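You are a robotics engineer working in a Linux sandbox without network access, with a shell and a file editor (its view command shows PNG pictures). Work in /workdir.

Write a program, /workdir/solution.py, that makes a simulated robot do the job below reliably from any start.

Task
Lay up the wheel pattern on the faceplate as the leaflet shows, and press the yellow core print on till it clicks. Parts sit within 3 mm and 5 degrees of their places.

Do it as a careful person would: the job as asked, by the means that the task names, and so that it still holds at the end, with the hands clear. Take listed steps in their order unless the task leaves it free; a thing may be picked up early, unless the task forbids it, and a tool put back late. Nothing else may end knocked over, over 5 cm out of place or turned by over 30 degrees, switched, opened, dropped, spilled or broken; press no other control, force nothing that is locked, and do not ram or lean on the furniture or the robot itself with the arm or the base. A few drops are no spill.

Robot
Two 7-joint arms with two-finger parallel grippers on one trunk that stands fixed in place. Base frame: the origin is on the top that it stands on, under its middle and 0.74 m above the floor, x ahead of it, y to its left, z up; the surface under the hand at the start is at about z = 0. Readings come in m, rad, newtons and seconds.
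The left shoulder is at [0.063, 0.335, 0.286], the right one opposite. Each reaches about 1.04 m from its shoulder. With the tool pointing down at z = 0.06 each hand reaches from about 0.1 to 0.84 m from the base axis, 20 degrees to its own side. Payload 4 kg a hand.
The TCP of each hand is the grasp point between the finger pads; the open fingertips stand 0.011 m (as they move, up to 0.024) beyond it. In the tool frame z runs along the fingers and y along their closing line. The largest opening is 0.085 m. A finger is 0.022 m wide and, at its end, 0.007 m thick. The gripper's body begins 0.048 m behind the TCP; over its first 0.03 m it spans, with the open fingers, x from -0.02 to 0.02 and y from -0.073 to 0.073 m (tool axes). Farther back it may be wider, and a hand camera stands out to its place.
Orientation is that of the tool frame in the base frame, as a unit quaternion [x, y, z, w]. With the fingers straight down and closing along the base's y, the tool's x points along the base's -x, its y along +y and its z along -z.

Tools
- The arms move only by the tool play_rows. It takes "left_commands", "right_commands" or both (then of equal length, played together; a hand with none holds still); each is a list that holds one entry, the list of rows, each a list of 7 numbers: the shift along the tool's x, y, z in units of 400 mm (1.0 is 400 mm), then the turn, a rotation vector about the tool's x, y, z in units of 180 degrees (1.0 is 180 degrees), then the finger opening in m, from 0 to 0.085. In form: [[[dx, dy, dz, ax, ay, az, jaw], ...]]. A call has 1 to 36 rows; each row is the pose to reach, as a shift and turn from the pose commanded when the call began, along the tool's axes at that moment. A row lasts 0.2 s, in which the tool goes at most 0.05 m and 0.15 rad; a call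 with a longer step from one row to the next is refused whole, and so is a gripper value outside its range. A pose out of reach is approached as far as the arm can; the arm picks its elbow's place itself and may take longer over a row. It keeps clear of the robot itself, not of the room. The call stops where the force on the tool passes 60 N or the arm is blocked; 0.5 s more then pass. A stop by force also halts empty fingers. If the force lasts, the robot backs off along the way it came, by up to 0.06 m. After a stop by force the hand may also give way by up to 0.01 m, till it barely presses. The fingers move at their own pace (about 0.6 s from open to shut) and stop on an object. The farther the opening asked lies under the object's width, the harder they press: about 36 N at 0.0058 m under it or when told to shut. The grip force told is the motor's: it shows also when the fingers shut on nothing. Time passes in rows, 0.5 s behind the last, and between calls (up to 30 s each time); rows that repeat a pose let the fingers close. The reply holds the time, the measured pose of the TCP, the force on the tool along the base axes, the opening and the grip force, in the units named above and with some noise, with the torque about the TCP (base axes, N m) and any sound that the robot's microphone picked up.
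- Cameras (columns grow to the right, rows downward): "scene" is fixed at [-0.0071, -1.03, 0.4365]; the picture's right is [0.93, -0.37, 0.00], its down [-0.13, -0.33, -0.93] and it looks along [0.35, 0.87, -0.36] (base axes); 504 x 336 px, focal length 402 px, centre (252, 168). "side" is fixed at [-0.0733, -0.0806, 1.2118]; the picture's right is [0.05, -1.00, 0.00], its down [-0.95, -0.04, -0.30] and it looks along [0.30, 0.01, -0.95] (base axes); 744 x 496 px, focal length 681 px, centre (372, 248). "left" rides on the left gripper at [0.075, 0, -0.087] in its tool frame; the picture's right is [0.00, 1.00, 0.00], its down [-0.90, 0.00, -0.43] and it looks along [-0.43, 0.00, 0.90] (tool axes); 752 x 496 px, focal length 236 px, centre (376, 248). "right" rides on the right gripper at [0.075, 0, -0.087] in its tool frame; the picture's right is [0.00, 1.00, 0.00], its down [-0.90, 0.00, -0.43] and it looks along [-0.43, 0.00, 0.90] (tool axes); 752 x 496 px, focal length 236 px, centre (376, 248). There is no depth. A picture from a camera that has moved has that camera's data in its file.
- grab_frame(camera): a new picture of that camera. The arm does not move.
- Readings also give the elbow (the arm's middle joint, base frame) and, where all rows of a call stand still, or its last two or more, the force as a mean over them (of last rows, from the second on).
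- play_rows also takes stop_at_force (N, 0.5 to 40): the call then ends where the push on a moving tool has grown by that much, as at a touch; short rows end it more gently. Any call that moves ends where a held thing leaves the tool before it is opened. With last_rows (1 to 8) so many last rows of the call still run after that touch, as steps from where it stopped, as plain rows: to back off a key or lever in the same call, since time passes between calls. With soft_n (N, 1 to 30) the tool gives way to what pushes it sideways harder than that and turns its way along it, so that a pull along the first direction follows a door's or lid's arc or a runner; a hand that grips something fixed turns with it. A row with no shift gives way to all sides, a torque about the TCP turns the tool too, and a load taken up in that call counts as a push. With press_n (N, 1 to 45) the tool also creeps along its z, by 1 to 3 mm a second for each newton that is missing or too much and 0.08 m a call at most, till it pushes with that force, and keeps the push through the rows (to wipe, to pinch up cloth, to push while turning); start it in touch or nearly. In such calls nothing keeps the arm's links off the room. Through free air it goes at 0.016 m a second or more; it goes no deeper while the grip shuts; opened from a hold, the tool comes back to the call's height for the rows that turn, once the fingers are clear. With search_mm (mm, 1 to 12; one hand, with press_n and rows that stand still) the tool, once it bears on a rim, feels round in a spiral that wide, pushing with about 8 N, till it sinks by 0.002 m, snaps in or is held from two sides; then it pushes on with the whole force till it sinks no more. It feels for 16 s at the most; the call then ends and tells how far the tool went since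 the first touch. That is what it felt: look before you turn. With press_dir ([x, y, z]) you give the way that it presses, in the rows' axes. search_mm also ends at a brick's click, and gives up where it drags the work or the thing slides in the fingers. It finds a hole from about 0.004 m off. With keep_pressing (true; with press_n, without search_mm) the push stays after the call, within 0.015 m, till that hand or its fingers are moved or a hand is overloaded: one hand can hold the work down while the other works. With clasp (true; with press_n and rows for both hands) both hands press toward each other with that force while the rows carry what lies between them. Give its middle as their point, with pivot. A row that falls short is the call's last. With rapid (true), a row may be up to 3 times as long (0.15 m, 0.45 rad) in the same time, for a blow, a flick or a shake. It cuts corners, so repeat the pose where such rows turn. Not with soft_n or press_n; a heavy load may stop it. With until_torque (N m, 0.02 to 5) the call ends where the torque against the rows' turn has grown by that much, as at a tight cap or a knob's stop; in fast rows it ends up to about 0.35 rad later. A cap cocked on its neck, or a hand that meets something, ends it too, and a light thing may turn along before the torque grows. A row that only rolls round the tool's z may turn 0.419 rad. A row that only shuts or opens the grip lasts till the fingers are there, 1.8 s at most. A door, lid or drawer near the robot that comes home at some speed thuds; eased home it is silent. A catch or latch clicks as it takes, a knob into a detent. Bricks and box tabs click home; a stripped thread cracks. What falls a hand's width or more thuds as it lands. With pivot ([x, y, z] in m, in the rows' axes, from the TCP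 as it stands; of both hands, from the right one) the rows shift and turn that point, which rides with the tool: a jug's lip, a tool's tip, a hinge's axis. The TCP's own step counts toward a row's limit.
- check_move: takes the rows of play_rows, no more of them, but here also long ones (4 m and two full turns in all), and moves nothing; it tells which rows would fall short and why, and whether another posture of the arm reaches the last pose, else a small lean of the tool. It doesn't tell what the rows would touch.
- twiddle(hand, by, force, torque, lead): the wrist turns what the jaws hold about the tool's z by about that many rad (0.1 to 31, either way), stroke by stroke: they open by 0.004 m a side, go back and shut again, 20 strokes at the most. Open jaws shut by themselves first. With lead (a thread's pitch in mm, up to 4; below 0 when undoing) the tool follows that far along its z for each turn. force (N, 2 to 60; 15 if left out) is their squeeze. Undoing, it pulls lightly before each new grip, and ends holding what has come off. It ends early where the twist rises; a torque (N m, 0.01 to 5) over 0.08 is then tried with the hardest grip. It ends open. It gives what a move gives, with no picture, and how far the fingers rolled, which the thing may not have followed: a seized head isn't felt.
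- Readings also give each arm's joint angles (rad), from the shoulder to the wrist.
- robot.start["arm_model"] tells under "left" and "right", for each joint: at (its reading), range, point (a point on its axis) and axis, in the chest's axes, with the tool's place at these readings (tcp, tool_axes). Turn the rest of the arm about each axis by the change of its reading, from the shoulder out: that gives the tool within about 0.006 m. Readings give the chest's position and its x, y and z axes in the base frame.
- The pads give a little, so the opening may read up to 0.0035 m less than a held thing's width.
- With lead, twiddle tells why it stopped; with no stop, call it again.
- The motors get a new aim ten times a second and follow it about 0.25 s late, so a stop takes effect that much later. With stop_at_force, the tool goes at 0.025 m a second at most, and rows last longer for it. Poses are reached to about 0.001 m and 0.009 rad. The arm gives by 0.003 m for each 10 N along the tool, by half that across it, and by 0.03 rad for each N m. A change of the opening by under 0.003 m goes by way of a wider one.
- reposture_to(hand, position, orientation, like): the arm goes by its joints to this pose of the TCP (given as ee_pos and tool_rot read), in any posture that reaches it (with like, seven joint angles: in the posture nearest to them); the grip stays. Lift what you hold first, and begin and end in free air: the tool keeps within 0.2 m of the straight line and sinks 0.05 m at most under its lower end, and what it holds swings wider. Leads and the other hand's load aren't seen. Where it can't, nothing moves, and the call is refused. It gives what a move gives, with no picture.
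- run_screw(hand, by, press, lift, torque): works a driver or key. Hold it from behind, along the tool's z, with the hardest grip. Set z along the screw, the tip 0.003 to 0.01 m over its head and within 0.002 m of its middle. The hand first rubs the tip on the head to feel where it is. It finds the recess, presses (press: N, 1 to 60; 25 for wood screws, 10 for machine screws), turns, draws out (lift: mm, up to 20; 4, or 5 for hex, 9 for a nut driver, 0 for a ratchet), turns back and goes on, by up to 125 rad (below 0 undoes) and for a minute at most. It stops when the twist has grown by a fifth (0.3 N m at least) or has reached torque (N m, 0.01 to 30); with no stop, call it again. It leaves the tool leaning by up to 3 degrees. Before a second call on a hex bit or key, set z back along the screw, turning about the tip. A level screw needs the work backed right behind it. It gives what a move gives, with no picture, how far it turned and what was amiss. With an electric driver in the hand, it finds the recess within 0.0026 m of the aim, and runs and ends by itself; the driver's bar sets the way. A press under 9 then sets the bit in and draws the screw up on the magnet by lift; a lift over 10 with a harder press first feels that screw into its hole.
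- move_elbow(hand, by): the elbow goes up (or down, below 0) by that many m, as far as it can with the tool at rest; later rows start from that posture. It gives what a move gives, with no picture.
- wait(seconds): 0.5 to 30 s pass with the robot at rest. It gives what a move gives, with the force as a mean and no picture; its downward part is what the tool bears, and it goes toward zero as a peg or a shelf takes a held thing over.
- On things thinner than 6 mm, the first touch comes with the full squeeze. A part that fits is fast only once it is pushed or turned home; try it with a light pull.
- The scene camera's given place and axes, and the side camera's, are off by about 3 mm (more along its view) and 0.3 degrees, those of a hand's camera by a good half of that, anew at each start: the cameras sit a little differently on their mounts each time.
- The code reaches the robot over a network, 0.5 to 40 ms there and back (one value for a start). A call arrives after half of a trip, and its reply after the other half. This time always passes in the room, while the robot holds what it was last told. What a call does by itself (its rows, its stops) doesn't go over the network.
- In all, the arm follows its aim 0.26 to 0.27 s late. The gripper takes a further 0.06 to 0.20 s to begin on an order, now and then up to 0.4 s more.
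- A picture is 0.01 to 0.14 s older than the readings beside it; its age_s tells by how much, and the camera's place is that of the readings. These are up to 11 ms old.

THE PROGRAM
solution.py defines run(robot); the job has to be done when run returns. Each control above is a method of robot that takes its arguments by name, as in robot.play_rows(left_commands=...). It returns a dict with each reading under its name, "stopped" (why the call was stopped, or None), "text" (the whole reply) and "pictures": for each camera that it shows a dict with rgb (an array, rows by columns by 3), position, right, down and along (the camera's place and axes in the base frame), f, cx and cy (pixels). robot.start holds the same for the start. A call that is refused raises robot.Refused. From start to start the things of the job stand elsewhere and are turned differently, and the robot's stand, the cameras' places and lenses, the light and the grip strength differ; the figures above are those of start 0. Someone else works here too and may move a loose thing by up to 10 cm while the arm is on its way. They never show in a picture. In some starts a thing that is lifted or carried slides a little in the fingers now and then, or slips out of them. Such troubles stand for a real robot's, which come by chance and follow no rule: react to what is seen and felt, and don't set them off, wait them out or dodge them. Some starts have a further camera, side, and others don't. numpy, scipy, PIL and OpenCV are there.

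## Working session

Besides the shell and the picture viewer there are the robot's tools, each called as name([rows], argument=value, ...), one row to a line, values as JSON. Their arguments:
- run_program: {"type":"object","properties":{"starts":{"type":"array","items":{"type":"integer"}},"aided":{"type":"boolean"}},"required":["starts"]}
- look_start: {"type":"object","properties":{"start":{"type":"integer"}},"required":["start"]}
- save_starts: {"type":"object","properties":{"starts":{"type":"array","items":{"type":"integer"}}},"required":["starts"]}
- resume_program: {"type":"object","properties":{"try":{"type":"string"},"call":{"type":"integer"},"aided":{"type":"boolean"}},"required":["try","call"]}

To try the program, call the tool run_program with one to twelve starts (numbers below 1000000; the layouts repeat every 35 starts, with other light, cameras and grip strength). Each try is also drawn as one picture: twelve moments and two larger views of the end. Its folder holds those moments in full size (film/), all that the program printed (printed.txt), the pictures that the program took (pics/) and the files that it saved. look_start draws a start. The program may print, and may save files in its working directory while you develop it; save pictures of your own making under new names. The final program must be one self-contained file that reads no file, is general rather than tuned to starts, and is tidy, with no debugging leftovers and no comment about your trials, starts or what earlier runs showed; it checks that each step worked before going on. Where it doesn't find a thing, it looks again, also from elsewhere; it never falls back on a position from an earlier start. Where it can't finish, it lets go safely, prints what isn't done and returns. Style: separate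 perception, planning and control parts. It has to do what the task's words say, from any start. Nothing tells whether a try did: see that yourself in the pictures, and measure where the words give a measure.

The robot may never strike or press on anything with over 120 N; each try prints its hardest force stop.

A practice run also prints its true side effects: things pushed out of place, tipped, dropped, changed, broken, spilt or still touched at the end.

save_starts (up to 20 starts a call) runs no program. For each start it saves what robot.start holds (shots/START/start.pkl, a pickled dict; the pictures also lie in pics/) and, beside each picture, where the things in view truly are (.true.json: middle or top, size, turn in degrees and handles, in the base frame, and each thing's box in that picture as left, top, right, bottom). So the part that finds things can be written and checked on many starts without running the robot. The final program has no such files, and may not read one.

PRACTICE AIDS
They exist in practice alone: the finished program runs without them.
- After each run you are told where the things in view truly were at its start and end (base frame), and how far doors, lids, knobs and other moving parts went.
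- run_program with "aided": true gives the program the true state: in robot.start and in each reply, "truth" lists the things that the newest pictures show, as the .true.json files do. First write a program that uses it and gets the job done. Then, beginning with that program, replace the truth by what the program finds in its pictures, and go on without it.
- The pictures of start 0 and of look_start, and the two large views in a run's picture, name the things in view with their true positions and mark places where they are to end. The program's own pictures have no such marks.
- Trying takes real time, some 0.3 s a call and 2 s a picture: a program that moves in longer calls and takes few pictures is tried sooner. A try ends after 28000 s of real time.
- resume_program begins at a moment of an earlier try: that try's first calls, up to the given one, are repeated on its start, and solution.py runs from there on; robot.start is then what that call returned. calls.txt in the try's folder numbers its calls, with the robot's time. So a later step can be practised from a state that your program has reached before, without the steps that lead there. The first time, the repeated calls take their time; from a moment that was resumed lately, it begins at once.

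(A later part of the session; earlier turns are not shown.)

```bash
cd /workdir; cat dev/src/1_base.py dev/src/4_control.py
```

```text
"""Lay up the wheel pattern on the faceplate and press the core print on.

The order is the leaflet's: low hub, four notched pine segments, spoke cross in their notches,
four mahogany segments with their joints over the spokes, tall hub, core print.

The file has five parts: dimensions, perception, planning, control and the job itself.
Lengths are in metres and angles in radians. A pose is a 4 x 4 matrix in the base frame.
"""
import functools
import itertools
from collections import Counter
from dataclasses import dataclass, field, replace

import cv2
import numpy as np
from scipy.ndimage import gaussian_filter, gaussian_filter1d, map_coordinates, maximum_filter1d
from scipy.spatial.transform import Rotation

# ======================================================================================
# Frames and dimensions
# ======================================================================================

PI = np.pi
UP = np.array([0.0, 0.0, 1.0])


def turn(vector):
    """Rotation matrix of a rotation vector."""
    return cv2.Rodrigues(np.asarray(vector, float))[0]


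def turn_vector(rotation):
    return Rotation.from_matrix(rotation).as_rotvec()


def frame(position=(0, 0, 0), rotation=np.eye(3)):
    pose = np.eye(4)
    pose[:3, :3], pose[:3, 3] = rotation, position
    return pose


def level_frame(x, y, z, yaw=0.0):
    return frame((x, y, z), turn((0, 0, yaw)))


def inverse(pose):
    return frame(-pose[:3, :3].T @ pose[:3, 3], pose[:3, :3].T)


def place(pose, points):
    """Points given in the pose's own frame, in its parent frame."""
    return np.asarray(points) @ pose[:3, :3].T + pose[:3, 3]


def nudged(pose, step):
    """The pose shifted by step[:3] and turned about its origin by step[3:], in the parent's axes."""
    return frame(pose[:3, 3] + step[:3], turn(step[3:]) @ pose[:3, :3])


def difference(pose, reference):
    """The step that nudges the reference onto the pose."""
    return np.r_[pose[:3, 3] - reference[:3, 3], turn_vector(pose[:3, :3] @ reference[:3, :3].T)]


def raised(pose, height):
    """A pose, or a stack of poses, moved straight up."""
    return pose + height * np.outer((0, 0, 1, 0), (0, 0, 0, 1))


def wrap(angle):
    return (angle + PI) % (2 * PI) - PI


def yaw_of(pose):
    return np.arctan2(pose[1, 0], pose[0, 0])


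def tilt_of(pose):
    return np.arccos(np.clip(pose[2, 2], -1, 1))


def norm(vectors):
    return np.sqrt(np.einsum("...i,...i", vectors, vectors))


def arc(radius, angles, centre=(0.0, 0.0)):
    return np.stack([np.cos(angles), np.sin(angles)], -1) * radius + centre


def at_height(points, z):
    return np.concatenate([points, np.broadcast_to(z, points.shape[:-1])[..., None]], -1)


def circle(radius, centre=(0.0, 0.0), count=96):
    return arc(radius, np.linspace(0, 2 * PI, count, endpoint=False), centre)


def along_outline(outline, spacing, corner_gap=0.0):
    """Evenly spaced points on an anticlockwise outline, with their outward normals."""
    closed = np.vstack([outline, outline[:1]])
    run = np.r_[0, np.cumsum(norm(np.diff(closed, axis=0)))]
    count = max(int(run[-1] / spacing), 14)
    stations = (np.arange(count) + 0.5) * run[-1] / count

    def at(distance):
        return np.column_stack([np.interp(distance % run[-1], run, axis) for axis in closed.T])

    gap = max(corner_gap, 1e-4)
    points, behind, ahead = at(stations), at(stations - gap), at(stations + gap)
    tangents = (ahead - behind) / norm(ahead - behind)[:, None]
    smooth = norm(ahead - behind) > 1.97 * gap if corner_gap else np.full(count, True)
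    return points[smooth], np.column_stack([tangents[:, 1], -tangents[:, 0]])[smooth]


def prism_distance(sideways, upward):
    """Signed distance to a prism, from the signed distances to its wall and to its caps."""
    return np.hypot(np.maximum(sideways, 0), np.maximum(upward, 0)) + np.minimum(np.maximum(sideways, upward), 0)


class Shape:
    """An upright part. Its frame lies in its underside; a round part may narrow toward its top."""

    CELL, EXTENT = 0.0005, 0.13

    def __init__(self, outline, height, holes=(), top_outline=None, radii=None, blind=False):
        self.outline, self.height, self.holes, self.radii = outline, height, holes, radii
        self.blind = blind                                  # the holes open only in the underside
        self.reach = norm(outline).max()
        self.middle = np.r_[(outline.min(0) + outline.max(0)) / 2, height / 2]
        self.flip = frame((0, 0, height), turn((PI, 0, 0)))                 # turns it upside down in its place
        self.reversible = top_outline is None
        size = int(2 * self.EXTENT / self.CELL) + 1
        filled = np.zeros((size, size), np.uint8)
        cv2.fillPoly(filled, [np.int32(16 * (outline[:, ::-1] + self.EXTENT) / self.CELL)], 1, shift=4)
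        self._wall_distance = self.CELL * (cv2.distanceTransform(1 - filled, cv2.DIST_L2, 5)
                                           - cv2.distanceTransform(filled, cv2.DIST_L2, 5))
        top_outline = outline if top_outline is None else top_outline
        self.rims = self._rims(top_outline)
        self.corners = np.vstack([at_height(along_outline(outline, 0.007)[0], 0.0),
                                  at_height(along_outline(top_outline, 0.007)[0], height)])
        inner, normals = along_outline(top_outline, 0.006, 0.004)
        inner = inner - 0.004 * normals
        self.face = np.array([p for p in inner if all(norm(p - c) > r + 0.003 for c, r in holes)])

    def _rims(self, top_outline):
        """Points on the edges of both faces: place, wall normal, face normal (+-1), is a hole's."""
        rims = []
        for outline, z, face in ((top_outline, self.height, 1.0), (self.outline, 0.0, -1.0)):
            points, normals = along_outline(outline, 0.002 if self.radii else 0.003, 0.0015)
            rims.append((at_height(points, z), at_height(normals, 0.0), face, False))
            for centre, radius in () if self.blind and z else self.holes:
                normals = circle(1.0, count=20)
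                rims.append((at_height(centre + radius * normals, z), at_height(-normals, 0.0), face, True))
        return [np.concatenate([np.broadcast_to(rim[k], rim[0].shape if k < 2 else len(rim[0])) for rim in rims])
                for k in range(4)]

    def wall_distance(self, points):
        """Signed distance to the outline, for points in the part's frame."""
        near = np.clip(points[..., :2], -self.EXTENT, self.EXTENT)
        cells = np.rint((near + self.EXTENT) / self.CELL).astype(int)
        return self._wall_distance[cells[..., 0], cells[..., 1]] + norm(points[..., :2] - near)

    def distance(self, points):
        sideways = self.wall_distance(points)
        if self.radii:
            sideways = sideways + (self.radii[0] - self.radii[1]) * np.clip(points[..., 2] / self.height, 0, 1)
        return prism_distance(sideways, np.abs(points[..., 2] - self.height / 2) - self.height / 2)


PLATE_RADIUS, PLATE_TOP = 0.1175, 0.028
PIN_CIRCLE, PIN_RADIUS, PIN_TOP = 0.086, 0.004, PLATE_TOP + 0.044
POST_RADIUS, POST_TOP = 0.006, PLATE_TOP + 0.062            # the centre pin
PINS = [(p, PIN_RADIUS, PIN_TOP) for p in arc(PIN_CIRCLE, PI / 8 + PI / 4 * np.arange(8))]
PINS.append((np.zeros(2), POST_RADIUS, POST_TOP))
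RING_INNER, RING_OUTER, COURSE = 0.068, 0.104, 0.024
RING_CENTRE = np.array([-PIN_CIRCLE, 0.0])                  # in a segment's frame
LEAFLET_WIDTH, LEAFLET_HEIGHT, LEAFLET_RUN, LEAFLET_DEPTH = 0.42, 0.265, 0.155, 0.2
PLANKS_HEIGHT = 0.055


def segment_shape(notched):
    """A quarter ring whose frame is at the middle of its centre line, x pointing outward."""
    outer_end, inner_end = PI / 4 - 0.0007 / RING_OUTER, PI / 4 - 0.0007 / RING_INNER
    outer = arc(RING_OUTER, np.linspace(-outer_end, outer_end, 60), RING_CENTRE)
    inner = arc(RING_INNER, np.linspace(inner_end, -inner_end, 60), RING_CENTRE)
    top = None
    if notched:
        half = 0.0097
        mouth = np.sqrt(RING_INNER ** 2 - half ** 2)
        notch = np.array([(mouth, half), (0.0803, half), (0.0803, -half), (mouth, -half)]) + RING_CENTRE
        top = np.vstack([outer, inner[inner[:, 1] > half], notch, inner[inner[:, 1] < -half]])
    holes = [(centre, 0.0046) for centre in arc(PIN_CIRCLE, np.array([-PI / 8, PI / 8]), RING_CENTRE)]
    return Shape(np.vstack([outer, inner]), COURSE, holes, top)


def cross_shape():
    arm = np.array([(0.0198, -0.0086), (0.079, -0.0086), (0.079, 0.0086), (0.0198, 0.0086)])
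    outline = np.vstack([arm @ turn((0, 0, k * PI / 2))[:2, :2].T for k in range(4)])
    return Shape(outline, 0.012, [(np.zeros(2), 0.0067)])


def round_shape(foot_radius, top_radius, height, bore, blind=False):
    top = circle(top_radius) if top_radius < foot_radius else None
    return Shape(circle(foot_radius), height, [(np.zeros(2), bore)], top, (foot_radius, top_radius), blind)


BENCH, GREY, PINE, MAHOGANY, RED, YELLOW, OTHER, UNSEEN = range(8)      # colour classes


@dataclass(eq=False)
class Kind:
    name: str
    shape: Shape
    colour: int
    count: int
    level: float            # height of its underside over the faceplate, when laid
    symmetry: float         # the turn that leaves it the same; 0 for a round part
    seat_angles: tuple = (0.0,)


LOW_HUB = Kind("low hub", round_shape(0.0218, 0.0218, 0.012, 0.0063), RED, 1, 0.0, 0.0)
PINE_SEGMENT = Kind("pine segment", segment_shape(True), PINE, 4, 0.0, 2 * PI, (0, PI / 2, PI, -PI / 2))
CROSS = Kind("spoke cross", cross_shape(), GREY, 1, 0.012, PI / 2)
MAHOGANY_SEGMENT = Kind("mahogany segment", segment_shape(False), MAHOGANY, 4, COURSE, 2 * PI,
                        (PI / 4, 3 * PI / 4, -3 * PI / 4, -PI / 4))
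TALL_HUB = Kind("tall hub", round_shape(0.0218, 0.0218, 0.024, 0.0063), RED, 1, COURSE, 0.0)
CORE_PRINT = Kind("core print", round_shape(0.016, 0.014, 0.028, 0.0063, blind=True), YELLOW, 1, 2 * COURSE, 0.0)
LEAFLET_ORDER = (LOW_HUB, PINE_SEGMENT, CROSS, MAHOGANY_SEGMENT, TALL_HUB, CORE_PRINT)
SEGMENTS = (PINE_SEGMENT, MAHOGANY_SEGMENT)


@dataclass(eq=False)
class Part:
    kind: Kind
    pose: np.ndarray
    doubt: float = np.inf   # how much of the bench one pixel covered when it was seen

    @property
    def middle(self):
        return place(self.pose, self.kind.shape.middle)

    @property
    def flat(self):
        """Whether it lies flat on the bench."""
        return tilt_of(self.pose) < 0.01 and abs(self.pose[2, 3]) < 0.0005

    def distance(self, points):
        return self.kind.shape.distance(place(inverse(self.pose), points))

    def same_poses(self):
        """The poses in which the part would look as it does now."""
        shape, step = self.kind.shape, self.kind.symmetry or PI / 12
        ways_up = [self.pose] + [self.pose @ shape.flip] * bool(shape.reversible and tilt_of(self.pose) > PI / 4)
        return [pose @ level_frame(0, 0, 0, yaw) for pose in ways_up for yaw in np.arange(0, 2 * PI - 1e-6, step)]

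    def same_pose_nearest(self, reference):
        pose = min(self.same_poses(), key=lambda pose: norm(difference(pose, reference)[3:]))
        return pose if self.kind.symmetry else pose @ level_frame(0, 0, 0, yaw_of(inverse(pose) @ reference))

    def lies_at(self, pose):
        """Whether the part has this pose, as far as pictures can tell."""
        error = difference(self.same_pose_nearest(pose), pose)
        return norm(error[:2]) < 0.003 and abs(error[2]) < 0.0045 and norm(error[3:]) < 0.07


FULL_OPENING, FINGER_WIDTH = 0.085, 0.022
FINGERS_DOWN = np.diag([1.0, -1.0, -1.0])                   # the tool's x along the base's x
CAMERA_MOUNT = frame((0.075, 0.0, -0.0872), turn((0, -np.radians(25.5), 0)) @ turn((0, 0, PI / 2)))


def fingertip_reach(opening):
    """How far the fingertips stand beyond the TCP."""
    return np.interp(opening, (0, 0.02, 0.036, 0.05, 0.065, 0.085), (0.0242, 0.0242, 0.023, 0.0211, 0.0177, 0.011))


def tool_pose(position, yaw, lean=(0.0, 0.0)):
    """Fingers down, the camera's side toward yaw, then leaned about the tool's own x and y."""
    return frame(position, turn((0, 0, yaw)) @ FINGERS_DOWN @ turn((lean[0], lean[1], 0)))


def yaw_and_lean(pose):
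    """The inverse of tool_pose."""
    rotation = pose[:3, :3] @ FINGERS_DOWN
    yaw = np.arctan2(rotation[1, 0] - rotation[0, 1], rotation[0, 0] + rotation[1, 1])
    return yaw, turn_vector(FINGERS_DOWN @ turn((0, 0, -yaw)) @ pose[:3, :3])[:2]


@dataclass
class Scene:
    """What is known about the bench."""
    shoulders: dict
    plate: np.ndarray = None
    leaflet: np.ndarray = None                      # at the middle of its lower edge, x pointing behind it
    bench: np.ndarray = None                        # its least and its greatest x and y; a wall stands behind it
    planks: list = field(default_factory=list)      # (pose, half length, half width)
    loose: list = field(default_factory=list)
    laid: list = field(default_factory=list)

    def still_to_lay(self, kind):
        return kind.count - sum(part.kind is kind for part in self.laid)

    def loose_of(self, kind):
        return [part for part in self.loose if part.kind is kind]

    def forget(self, part):
        self.loose = [other for other in self.loose if other is not part]

    def plate_distance(self, points):
        x, y, _ = np.moveaxis(place(inverse(self.plate), points), -1, 0)
        radius, bearing, z = np.hypot(x, y), np.arctan2(y, x) % (PI / 4) - PI / 8, points[..., 2]
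        to_pin = np.hypot(radius * np.cos(bearing) - PIN_CIRCLE, radius * np.sin(bearing))
        return np.minimum.reduce([prism_distance(radius - PLATE_RADIUS, z - PLATE_TOP),
                                  prism_distance(radius - POST_RADIUS, z - POST_TOP),
                                  prism_distance(to_pin - PIN_RADIUS, z - PIN_TOP)])

    def leaflet_distance(self, points):
        x, y, z = np.moveaxis(place(inverse(self.leaflet), points), -1, 0)
        before_card = (z * LEAFLET_RUN - x * LEAFLET_HEIGHT) / np.hypot(LEAFLET_RUN, LEAFLET_HEIGHT)
        profile = np.maximum.reduce([before_card, z - LEAFLET_HEIGHT, x - LEAFLET_DEPTH]) - 0.004
        return prism_distance(profile, np.abs(y) - LEAFLET_WIDTH / 2 - 0.004)

    def robot_distance(self, points):
        """Distance to the camera mast with its foot and to the arms' columns."""
        x, y, z = np.moveaxis(points, -1, 0)
        nearest = np.minimum.reduce([
            prism_distance(np.hypot(x, y) - 0.05, z - 0.1),
            prism_distance(np.maximum(np.abs(x + 0.02) - 0.095, np.abs(y) - 0.028), z - 0.112),
            np.hypot(x + 0.27 * np.maximum(z - 0.1, 0), y) - 0.025])
        for shoulder in self.shoulders.values():
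            radius = np.interp(z, (0.17, 0.24), (0.05, 0.072))
            nearest = np.minimum(nearest, norm(points[..., :2] - shoulder[:2]) - radius)
        return nearest

    def distance(self, points, ignore=()):
        """Distance from each point to the nearest thing on or behind the bench."""
        nearest = np.minimum.reduce([self.bench[1, 0] - points[..., 0], self.robot_distance(points),
                                     self.leaflet_distance(points)])
        low = points[..., 2] < POST_TOP + 0.06
        points = points[low]
        if len(points):
            gaps = [self.plate_distance(points)]
            for pose, length, width in self.planks:
                x, y, z = place(inverse(pose), points).T
                gaps.append(prism_distance(np.maximum(np.abs(x) - length, np.abs(y) - width), z - PLANKS_HEIGHT))
            gaps = np.min(gaps, 0)
            for part in self.loose + self.laid:
                close = norm(points - part.middle) < part.kind.shape.reach + 0.06
                if part not in ignore and close.any():
                    gaps[close] = np.minimum(gaps[close], part.distance(points[close]))
            nearest[low] = np.minimum(nearest[low], gaps)
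        return nearest


# ======================================================================================
# Control
# ======================================================================================

ROWS_PER_CALL = 36
ROW_SHIFT, ROW_TURN = 0.035, 0.13                           # the longest step in one row
SQUEEZE = 0.01                                              # how far under a part's width the fingers are asked
LIGHT_PUSH = 5                                              # newtons
GIVE = 0.00025                                              # metres for each newton, a little under the arm's own


def in_steps(start, poses, shift=ROW_SHIFT):
    """The way from start through the poses, cut into steps that fit a row."""
    steps = []
    for pose in poses:
        leg = difference(pose, start)
        count = int(np.ceil(max(norm(leg[:3]) / shift, norm(leg[3:]) / ROW_TURN) - 1e-4))
        steps += [nudged(start, leg * (k + 1) / count) for k in range(count)]
        start = pose
    return steps or [start]


class Slipped(Exception):
    """The part has left the fingers."""


class Hand:
    """One arm with its gripper and its camera.

    Rows count from the commanded pose, which the readings show only with the joints' rounding
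    error. So the commanded pose, the aim, is reckoned along and drawn slowly toward the readings.
    """

    def __init__(self, robot, side):
        self.robot, self.side, self.eye = robot, side, Eye()
        self.reply = robot.start
        self.opening = FULL_OPENING
        self.load, self.load_width = None, None             # the held part, its pose in the tool frame
        self.clicked = False
        self._forget_aim()

    def reading(self, name):
        return np.asarray(self.reply[f"{self.side}_{name}"], float)

    @property
    def tool(self):
        return frame(self.reading("ee_pos"), Rotation.from_quat(self.reading("tool_rot")).as_matrix())

    @property
    def width(self):
        return float(self.reading("width"))

    @property
    def force(self):
        return self.reading("wrist_force")

    @property
    def shoulder(self):
        joints = self.robot.start["arm_model"][self.side]["point"]
        chest = frame(self.robot.start["chest position"], np.array(self.robot.start["chest axes"]).T)
        return place(chest, (joints[0][0], joints[0][1], joints[1][2]))

    def _forget_aim(self):
        self.aim, self.aim_doubt = self.tool, np.full(6, 1 + norm(self.force) ** 2)

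    def _settle_aim(self, goal):
        self.aim_doubt[:3] += self.aim_doubt[3] * (norm(goal[:3, 3] - self.aim[:3, 3]) / 0.15) ** 2
        self.aim_doubt += 0.02
        self.aim, surprise = goal, difference(self.tool, goal)
        if norm(self.force) > 3:
            return
        gain = self.aim_doubt / (self.aim_doubt + 1)
        self.aim, self.aim_doubt = nudged(goal, gain * surprise), self.aim_doubt * (1 - gain)
        if norm(surprise[:3]) > 0.0035:
            self._forget_aim()

    def _commands(self, poses):
        rows, angles = [], np.zeros(3)
        for step in inverse(self.aim) @ np.array(poses):
            short = turn_vector(step[:3, :3])
            long = short * (1 - 2 * PI / max(norm(short), 1e-9))
            angles = long if norm(short) > 0.5 and norm(long - angles) < norm(short - angles) else short
            rows.append([*step[:3, 3] / 0.4, *angles / PI, self.opening])
        return {f"{self.side}_commands": [np.round(rows, 6).tolist()]}

    def _play(self, poses, **options):
        self.reply = self.robot.play_rows(**self._commands(poses), **options)
        heard = str(self.reply.get("heard"))
        self.clicked = (self.clicked or "snap" in heard or "click" in heard) and "pop" not in heard
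        fell_short = any("out of reach" in key for key in self.reply)
        if self.reply["stopped"] or fell_short or "press_n" in options:
            self._forget_aim()
        elif poses[-1] is not self.aim:
            self._settle_aim(poses[-1])
        if self.load and self.width < self.load_width - 0.7 * SQUEEZE:
            self.load = None
            raise Slipped
        return not (self.reply["stopped"] or fell_short)

    def can_follow(self, poses):
        sample = [poses[k] for k in np.unique(np.linspace(0, len(poses) - 1, ROWS_PER_CALL).astype(int))]
        try:
            return "every row is in reach" in self.robot.check_move(**self._commands(sample))["text"]
        except self.robot.Refused:
            return False

    def move(self, poses, shift=ROW_SHIFT, **options):
        """Move through the poses. False if the arm was stopped or fell short."""
        steps = in_steps(self.aim, poses, shift)
        steps.append(steps[-1])
        while steps:
            turns = [norm(difference(step, self.aim)[3:]) for step in steps[:ROWS_PER_CALL]]
            count = next((k for k, angle in enumerate(turns) if angle > 2.9), len(turns))
            if not self._play(steps[:count], **options):
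                return False
            steps = steps[count:]
        return True

    def rise(self, height):
        return self.move([raised(self.aim, height)], 0.015)

    def set_opening(self, opening):
        self.opening = float(np.clip(opening, 0, FULL_OPENING))
        self._play([self.aim] * 3)

    def grip(self, kind, grip):
        """Shut the fingers on a part. False if they do not find its width."""
        self.set_opening(grip.width - SQUEEZE)
        if abs(self.width - grip.width) < 0.005:
            self.load, self.load_width = Part(kind, inverse(grip.tool)), self.width
        return self.load is not None

    def let_go(self, opening):
        self.load = None
        self.set_opening(opening)

    def _press(self, poses, force, **options):
        self._play(poses, press_n=force, press_dir=(-self.aim[2, :3]).tolist(), **options)

    def slide_down(self, depth):
        """Push down lightly, giving way sideways, until the tool has sunk this far or sinks no more."""
        floor, height = self.tool[2, 3] - depth, np.inf
        while floor + 0.001 < self.tool[2, 3] < height - 0.001:
            height = self.tool[2, 3]
            self._press([self.aim] * min(int((height - floor) / 0.0018) + 3, ROWS_PER_CALL), LIGHT_PUSH, soft_n=1.5)

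    def press_home(self, force):
        self._press([self.aim] * 6, force)

    def feel_for_pins(self):
        """Spiral under a light push until the held part's bore takes its pin, then follow it down."""
        self._press([self.aim] * 3, LIGHT_PUSH, search_mm=4)

    def wiggle(self, centre):
        """Press down lightly while circling and rocking about an upright axis through the centre."""
        about = frame(centre)
        poses = [about @ level_frame(*arc(0.0009, 1.3 * phase), 0.0, 0.025 * np.sin(phase)) @ inverse(about) @ self.aim
                 for phase in np.arange(20) * PI / 5]
        self._press(poses + [self.aim] * 3, LIGHT_PUSH)

    def ease_off(self):
        """Step back from whatever pushes on the tool, until it hardly bears."""
        for _ in range(8):
            if norm(self.force) < 2.5:
                break
            self._play([frame(GIVE * self.force) @ self.aim] * 4)
        self._forget_aim()

    def stand_up(self):
        """Bring the arm into its plain posture, elbow up, with the tool where it is."""
        azimuth, _, twist = to_polar(self.tool, self.shoulder)[:3]
        sense = np.sign(self.robot.start["arm_model"][self.side]["axis"][0][2])
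        plain = np.array([sense * azimuth, 0.3, 0.0, 1.6, 0.0, 1.25, sense * twist])
        if np.abs(self.reading("joint angles") - plain)[::2].max() > 0.5:
            try:
                self.reply = self.robot.reposture_to(hand=self.side, position=self.reading("ee_pos").tolist(),
                                                     orientation=self.reading("tool_rot").tolist(), like=plain.tolist())
            except self.robot.Refused:
                return
            self._forget_aim()

    def look(self):
        return View(self.robot.grab_frame(camera=self.side)["pictures"][self.side], self.eye, self.width)
```

```bash
cd /workdir; cat dev/src/5_job.py
```

```text
# ======================================================================================
# The job
# ======================================================================================

PARKED = np.radians(60)                                     # the azimuth at which an idle arm waits
SURVEY = np.radians([60, 10, -40])
INSPECTION = (((0, 30, -30), 0.55), ((0, 30, -30), -0.55), ((90, -90, 60, -60), 0.55))      # twists, aside
OVER_PINS = 0.025                                           # where a carried part is looked at
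CLEAR_OF_PINS = 0.08                                        # a lift that takes a part off any pin
NEARLY_HOME = 0.0035
CLICK_FORCES, TAMPING_FORCE = (12, 18), 30                  # newtons


class Unfinished(Exception):
    """The job cannot go on."""


class Job:
    def __init__(self, robot):
        self.robot = robot
        self.hands = {side: Hand(robot, side) for side in SIDES}
        self.scene = Scene({side: hand.shoulder for side, hand in self.hands.items()})
        self.busy = None                                    # the hand that is not parked
        self.lost_at = []                                   # where parts were last before they went missing
        self.setbacks = Counter()                           # failed transfers, for each pair of side and grip

    # ---- moving about

    def swing_to(self, hand, goal):
        """Move high over the bench, where nothing stands."""
        first, last = (to_polar(pose, hand.shoulder) for pose in (hand.aim, goal))
        return hand.move([from_polar(polar, hand.shoulder) for polar in np.linspace(first, last, 12)[1:]])

    def checked_route(self, hand, goal, body, then=(), **options):
        ways = itertools.islice(routes(self.scene, hand.side, hand.aim, goal, body, **options), 4)
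        return next((way for way in ways if hand.can_follow(way + list(then))), None)

    def travel(self, hand, goal):
        """Take the empty hand to a pose. False if there is no way or it was stopped."""
        way = self.checked_route(hand, goal, hand_body(max(hand.opening, round(hand.width, 2))))
        return way is not None and hand.move(way)

    def use(self, side):
        """Make room for a hand by parking the other one."""
        if self.busy and self.busy.side != side:
            self.park(self.busy)
        self.busy = self.hands[side]
        return self.busy

    def park(self, hand):
        twist = np.clip(to_polar(hand.aim, hand.shoulder)[2], -1.0, 1.0)
        goal = station(self.scene, hand.side, PARKED, twist)
        if not self.travel(hand, goal):
            hand.rise(max(goal[2, 3] - hand.aim[2, 3], 0))
            self.swing_to(hand, goal)
        hand.stand_up()
        self.busy = None

    def look_from(self, hand, poses):
        """A view from the first of these poses that the hand gets to."""
        return next((hand.look() for pose in poses[:4] if self.travel(hand, pose)), None)

    # ---- getting to know the bench

    def survey(self):
        for hand in self.hands.values():
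            self.swing_to(hand, station(self.scene, hand.side, PARKED, to_polar(hand.aim, hand.shoulder)[2]))
            hand.stand_up()
        views = []
        for twist in (0.0, 1.5, -1.5):
            for hand in self.hands.values():
                for outward in SURVEY[::-1]:
                    self.swing_to(hand, station(self.scene, hand.side, outward, twist))
                    views.append(hand.look())
            if find_fixtures(views, self.scene):
                break
        else:
            raise Unfinished("the faceplate or the leaflet is not to be seen")
        for side in self.hands:
            self.measure_plate(self.use(side))
        for view in views:
            update_loose_parts(view, self.scene)

    def measure_plate(self, hand):
        """Find the faceplate as this arm sees it, and calibrate the arm's camera on it."""
        views = []
        for twists in np.radians([(-80, -60), (10, -10), (80, 60), (130, 110), (-130, -110)]):
            views.append(self.look_from(hand, viewpoints(self.scene, hand.side, self.scene.plate[:3, 3], 0.21, twists)))
            views = [view for view in views if view]
            if len(views) >= 3 and calibrate(hand.eye, views, self.scene.plate) > 0.6:
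                self.scene.plate = hand.eye.plate
                return
        raise Unfinished("the faceplate's pins could not be measured")

    def sides(self):
        return sorted(SIDES, key=lambda side: self.hands[side] is not self.busy)

    def view_of(self, point):
        """A view of the bench around a point; None if neither hand gets there."""
        for side in self.sides():
            poses = viewpoints(self.scene, side, np.r_[point[:2], 0.02], 0.26, np.radians([0, 45, -45, 90, -90]))
            view = poses and self.look_from(self.use(side), poses)
            if view:
                return view
        return None

    def inspect(self, colour, spot, guesses=()):
        """Look from three sides for a part that is not yet known and may lie any way up."""
        for side in self.sides():
            plans = [viewpoints(self.scene, side, np.r_[spot[:2], 0.04], 0.21, np.radians(twists), aside)
                     for twists, aside in INSPECTION]
            if sum(map(bool, plans)) > 1:
                views = [view for poses in plans if (view := self.look_from(self.use(side), poses))]
                if len(views) > 1:
                    return find_stray_part(views, self.scene, colour, spot, guesses)
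        return None

    def search(self, kind):
        """Look about until one more part of this kind is known: where one was lost, then everywhere."""
        scene, tried = self.scene, []
        known = len(scene.loose_of(kind))
        lookalikes = [part.middle for part in scene.loose if part.kind is not kind and part.kind.colour == kind.colour]
        close = map(self.view_of, self.lost_at + lookalikes)
        wide = (self.look_from(self.use(side), [station(scene, side, outward, twist)])
                for twist, side, outward in itertools.product((0.0, 1.5, -1.5), self.sides(), SURVEY))
        for view in filter(None, itertools.chain(close, wide)):
            spots = [spot for spot in unexplained_spots(view, scene, kind.colour)
                     if all(norm(spot - other) > 0.03 for other in tried)][:2]
            tried += spots
            part = next(filter(None, (self.inspect(kind.colour, spot) for spot in spots)), None)
            if part:
                scene.loose.append(part)
            update_loose_parts(view, scene)
            if len(scene.loose_of(kind)) > known:
                return

    # ---- one transfer

    def choose(self, kind):
        """The best transfer that the arms say they can do. Parts that lie askew come first."""
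        verdicts, parts, busy = {}, self.scene.loose_of(kind), self.busy

        def reluctance(hold):
            return 0.7 * self.setbacks[hold] + 0.1 * (self.hands[hold[0]] is not busy)

        def reachable(stance):
            if stance not in verdicts:
                verdicts[stance] = self.checked_route(self.use(stance.side), raised(stance.tool, 2 * HOVER),
                                                      hand_body(stance.opening), then=[stance.tool]) is not None
            return verdicts[stance]

        for group in filter(None, [*([part] for part in parts if not part.flat), [part for part in parts if part.flat]]):
            verdicts.clear()
            for chain in transfers(self.scene, group, reluctance):
                if all(verdicts.get(stance, True) for stance in chain) and all(map(reachable, chain[::-1])):
                    return chain
                if len(verdicts) > 60:
                    break
        return None

    def lose_track(self, part):
        self.scene.forget(part)
        self.lost_at.append(part.middle)

    def pick_up(self, hand, pick):
        """Grip the part after a last look at it, and lift it. False if it is not in the hand."""
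        hand.set_opening(pick.opening)
        if not self.travel(hand, backed_off(pick.tool, HOVER)):
            self.setbacks[pick.hold] += 1
            return False
        part = confirm_part(hand.look(), self.scene, pick.part)
        if part is None:
            self.lose_track(pick.part)
            return False
        pick = replace(pick, part=part, pose=part.same_pose_nearest(pick.pose))
        if not workable(self.scene, [pick]):
            return False
        hand.move([backed_off(pick.tool, HOVER - 0.005)], 0.015)
        self.scene.forget(part)
        if hand.move([pick.tool], 0.005, stop_at_force=6) and hand.grip(part.kind, pick.grip):
            hand.rise(HOVER if part.flat else CLEAR_OF_PINS)
            return True
        hand.set_opening(pick.opening)
        hand.move([backed_off(hand.aim, HOVER)], 0.01)
        self.lose_track(part)
        self.setbacks[pick.hold] += 1
        return False

    def carry(self, hand, goal):
        """Take the loaded hand to a pose, keeping low. False if there is no way or it was stopped."""
        body = body_holding(round(hand.load_width, 3), hand.load.kind, hand.load.pose)
        way = self.checked_route(hand, goal, body, stay_low=True)
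        return way is not None and hand.move(way, 0.03)

    def thread(self, hand, goal, pin_height):
        """Lower the held part over its pins until the tool is at the goal. True once the part is home."""
        def height():
            return hand.tool[2, 3] - goal[2, 3]

        engaged = pin_height - 0.0055
        hand.move([raised(goal, pin_height + OVER_PINS), raised(goal, pin_height + 0.005)], 0.01)
        hand.clicked = False
        hand.move([raised(goal, pin_height - 0.008)], 0.0012, stop_at_force=3)
        if engaged < height() < pin_height - 0.002:
            hand.slide_down(0.003)
        if height() > engaged:
            hand.feel_for_pins()
        if height() > engaged:
            return False
        hand.slide_down(height())
        if height() > NEARLY_HOME:
            hand.wiggle((hand.tool @ hand.load.pose)[:3, 3])
            hand.slide_down(height())
        if hand.load.kind is CORE_PRINT and height() < 2 * NEARLY_HOME:
            for force in CLICK_FORCES:
                if not hand.clicked:
                    hand.press_home(force)
            return True
        return height() < NEARLY_HOME

    def tamp(self, hand, seat):
        """Press the core print, standing on its pin, with the shut fingertips."""
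        on_top = tool_pose(place(seat, (0, 0, CORE_PRINT.shape.height + fingertip_reach(0))), yaw_and_lean(hand.aim)[0])
        hand.rise(0.02)
        hand.set_opening(0.002)
        if hand.move([raised(on_top, 0.03), raised(on_top, 0.01)], 0.01):
            hand.move([on_top], 0.002, stop_at_force=4)
            hand.press_home(TAMPING_FORCE)
            hand.ease_off()
            hand.rise(0.02)
        hand.set_opening(FULL_OPENING)

    def seat(self, hand, put):
        """Carry the held part to its seat, lay it there and check it. False if it is still in the hand."""
        kind = put.part.kind
        seat = hand.eye.plate @ inverse(self.scene.plate) @ put.pose
        pin_height = (PIN_TOP if kind in SEGMENTS else POST_TOP) - seat[2, 3]
        for _ in range(3):
            if not self.carry(hand, raised(seat @ put.grip.tool, pin_height + OVER_PINS)):
                return False
            load = find_held_part(hand.look(), hand.load)
            if load is None:
                return False
            hand.load, goal = load, seat @ inverse(load.pose)
            if norm(difference(goal, put.tool)[3:5]) > 0.12 or not hand.can_follow([raised(goal, pin_height), goal]):
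                return False
            home = self.thread(hand, goal, pin_height)
            hand.ease_off()
            if home:
                break
            hand.move([raised(hand.aim, goal[2, 3] + pin_height + OVER_PINS - hand.aim[2, 3])], 0.005)
        else:
            return False
        if kind in SEGMENTS:
            hand.move([frame(0.0015 * seat[:3, 0]) @ hand.aim])     # outward, to leave room for its neighbours
        hand.let_go(put.opening)
        hand.rise(pin_height + 0.015)
        self.check_seat(hand, Part(kind, put.pose), seat)
        return True

    def check_seat(self, hand, part, seat):
        """Enter a part that was felt to go home as laid, unless the pictures show it elsewhere."""
        seen_home = confirm_seat(hand.look(), part.kind, seat)
        if part.kind is CORE_PRINT and seen_home and not hand.clicked:
            self.tamp(hand, seat)
            seen_home = confirm_seat(hand.look(), part.kind, seat)
        fast = hand.clicked or part.kind is not CORE_PRINT
        if not seen_home:
            found = self.inspect(part.kind.colour, part.middle, [Part(part.kind, seat)])
            if found and found.kind is part.kind and not found.lies_at(seat):
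                part, fast = found, False
        (self.scene.laid if fast else self.scene.loose).append(part)

    def set_down(self, hand, hold, puts=()):
        """Put the held part on the bench: as planned if that can be reached, else on any free place."""
        kind = hand.load.kind
        for put in [*puts, *bench_puts(self.scene, Part(kind, hand.tool @ hand.load.pose), [hold], 200)[:40]]:
            if self.carry(hand, raised(put.tool, HOVER)):
                hand.move([raised(put.tool, -0.008)], 0.004, stop_at_force=4)
                hand.ease_off()
                hand.let_go(put.opening)
                hand.move([backed_off(hand.aim, HOVER)], 0.01)
                part = Part(kind, put.pose)
                self.scene.loose.append(part)
                if not part.flat:
                    self.lose_track(part)
                return
        raise Unfinished(f"there is no place to put the {kind.name} down")

    def transfer(self, pick, put):
        hand = self.use(pick.side)
        try:
            if not self.pick_up(hand, pick):
                return
            if not put.on_seat:
                self.set_down(hand, pick.hold, [put])
            elif not self.seat(hand, put):
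                self.setbacks[pick.hold] += 1
                self.set_down(hand, pick.hold)
        except Slipped:
            self.lost_at.append(hand.tool[:3, 3])
            hand.rise(HOVER)

    # ---- the whole job

    def lay(self, kind):
        """Lay all parts of one kind."""
        for _ in range(4 * kind.count + 8):
            wanted, known = self.scene.still_to_lay(kind), len(self.scene.loose_of(kind))
            if not wanted:
                return
            if not known or self.lost_at and known < wanted:
                self.search(kind)
            self.lost_at = []
            if not self.scene.loose_of(kind):
                raise Unfinished(f"no {kind.name} is to be seen")
            chain = self.choose(kind)
            if chain:
                self.transfer(*chain[:2])
            else:
                for part in self.scene.loose_of(kind):
                    self.lose_track(part)
        if self.scene.still_to_lay(kind):
            raise Unfinished(f"the {kind.name} could not be gripped and laid")

    def stand_clear(self):
        """Lower whatever is still held until it rests, let go, and park the arm."""
        hand = self.busy
        if hand and hand.load:
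            hand.load = None
            hand.move([raised(hand.aim, -hand.aim[2, 3])], 0.004, stop_at_force=4)
            hand.let_go(hand.load_width + FINGER_PLAYS[0])
            hand.rise(CLEAR_OF_PINS)
        if hand:
            self.park(hand)

    def run(self):
        try:
            self.survey()
            for kind in LEAFLET_ORDER:
                self.lay(kind)
        except (Unfinished, self.robot.Refused) as trouble:
            left = [f"{count} x {kind.name}" for kind in LEAFLET_ORDER if (count := self.scene.still_to_lay(kind))]
            print(f"Not done: {trouble}. Still to lay: {', '.join(left)}.")
        self.stand_clear()


def run(robot):
    Job(robot).run()
```

```bash
cd /workdir; cat dev/f.sh; . dev/f.sh; f runs/017_start51 330 356 260
```

```text
f () 
{ 
    awk -v a=$2 -v b=$3 '{ if ($1 ~ /^[0-9]+$/) n=$1; if (n>=a && n<=b) print }' runs/$1/log.txt | sed -E 's/ q \[[^]]*\]//; s/, .press_dir.: \[[^]]*\]//; s/\((right|left) hand\)//; s/the force on the tool changed by as much as was asked.*/FORCE/; s/array//g' | cut -c1-${4:-200}
}awk: fatal: cannot open file `runs/runs/017_start51/log.txt' for reading: No such file or directory
```

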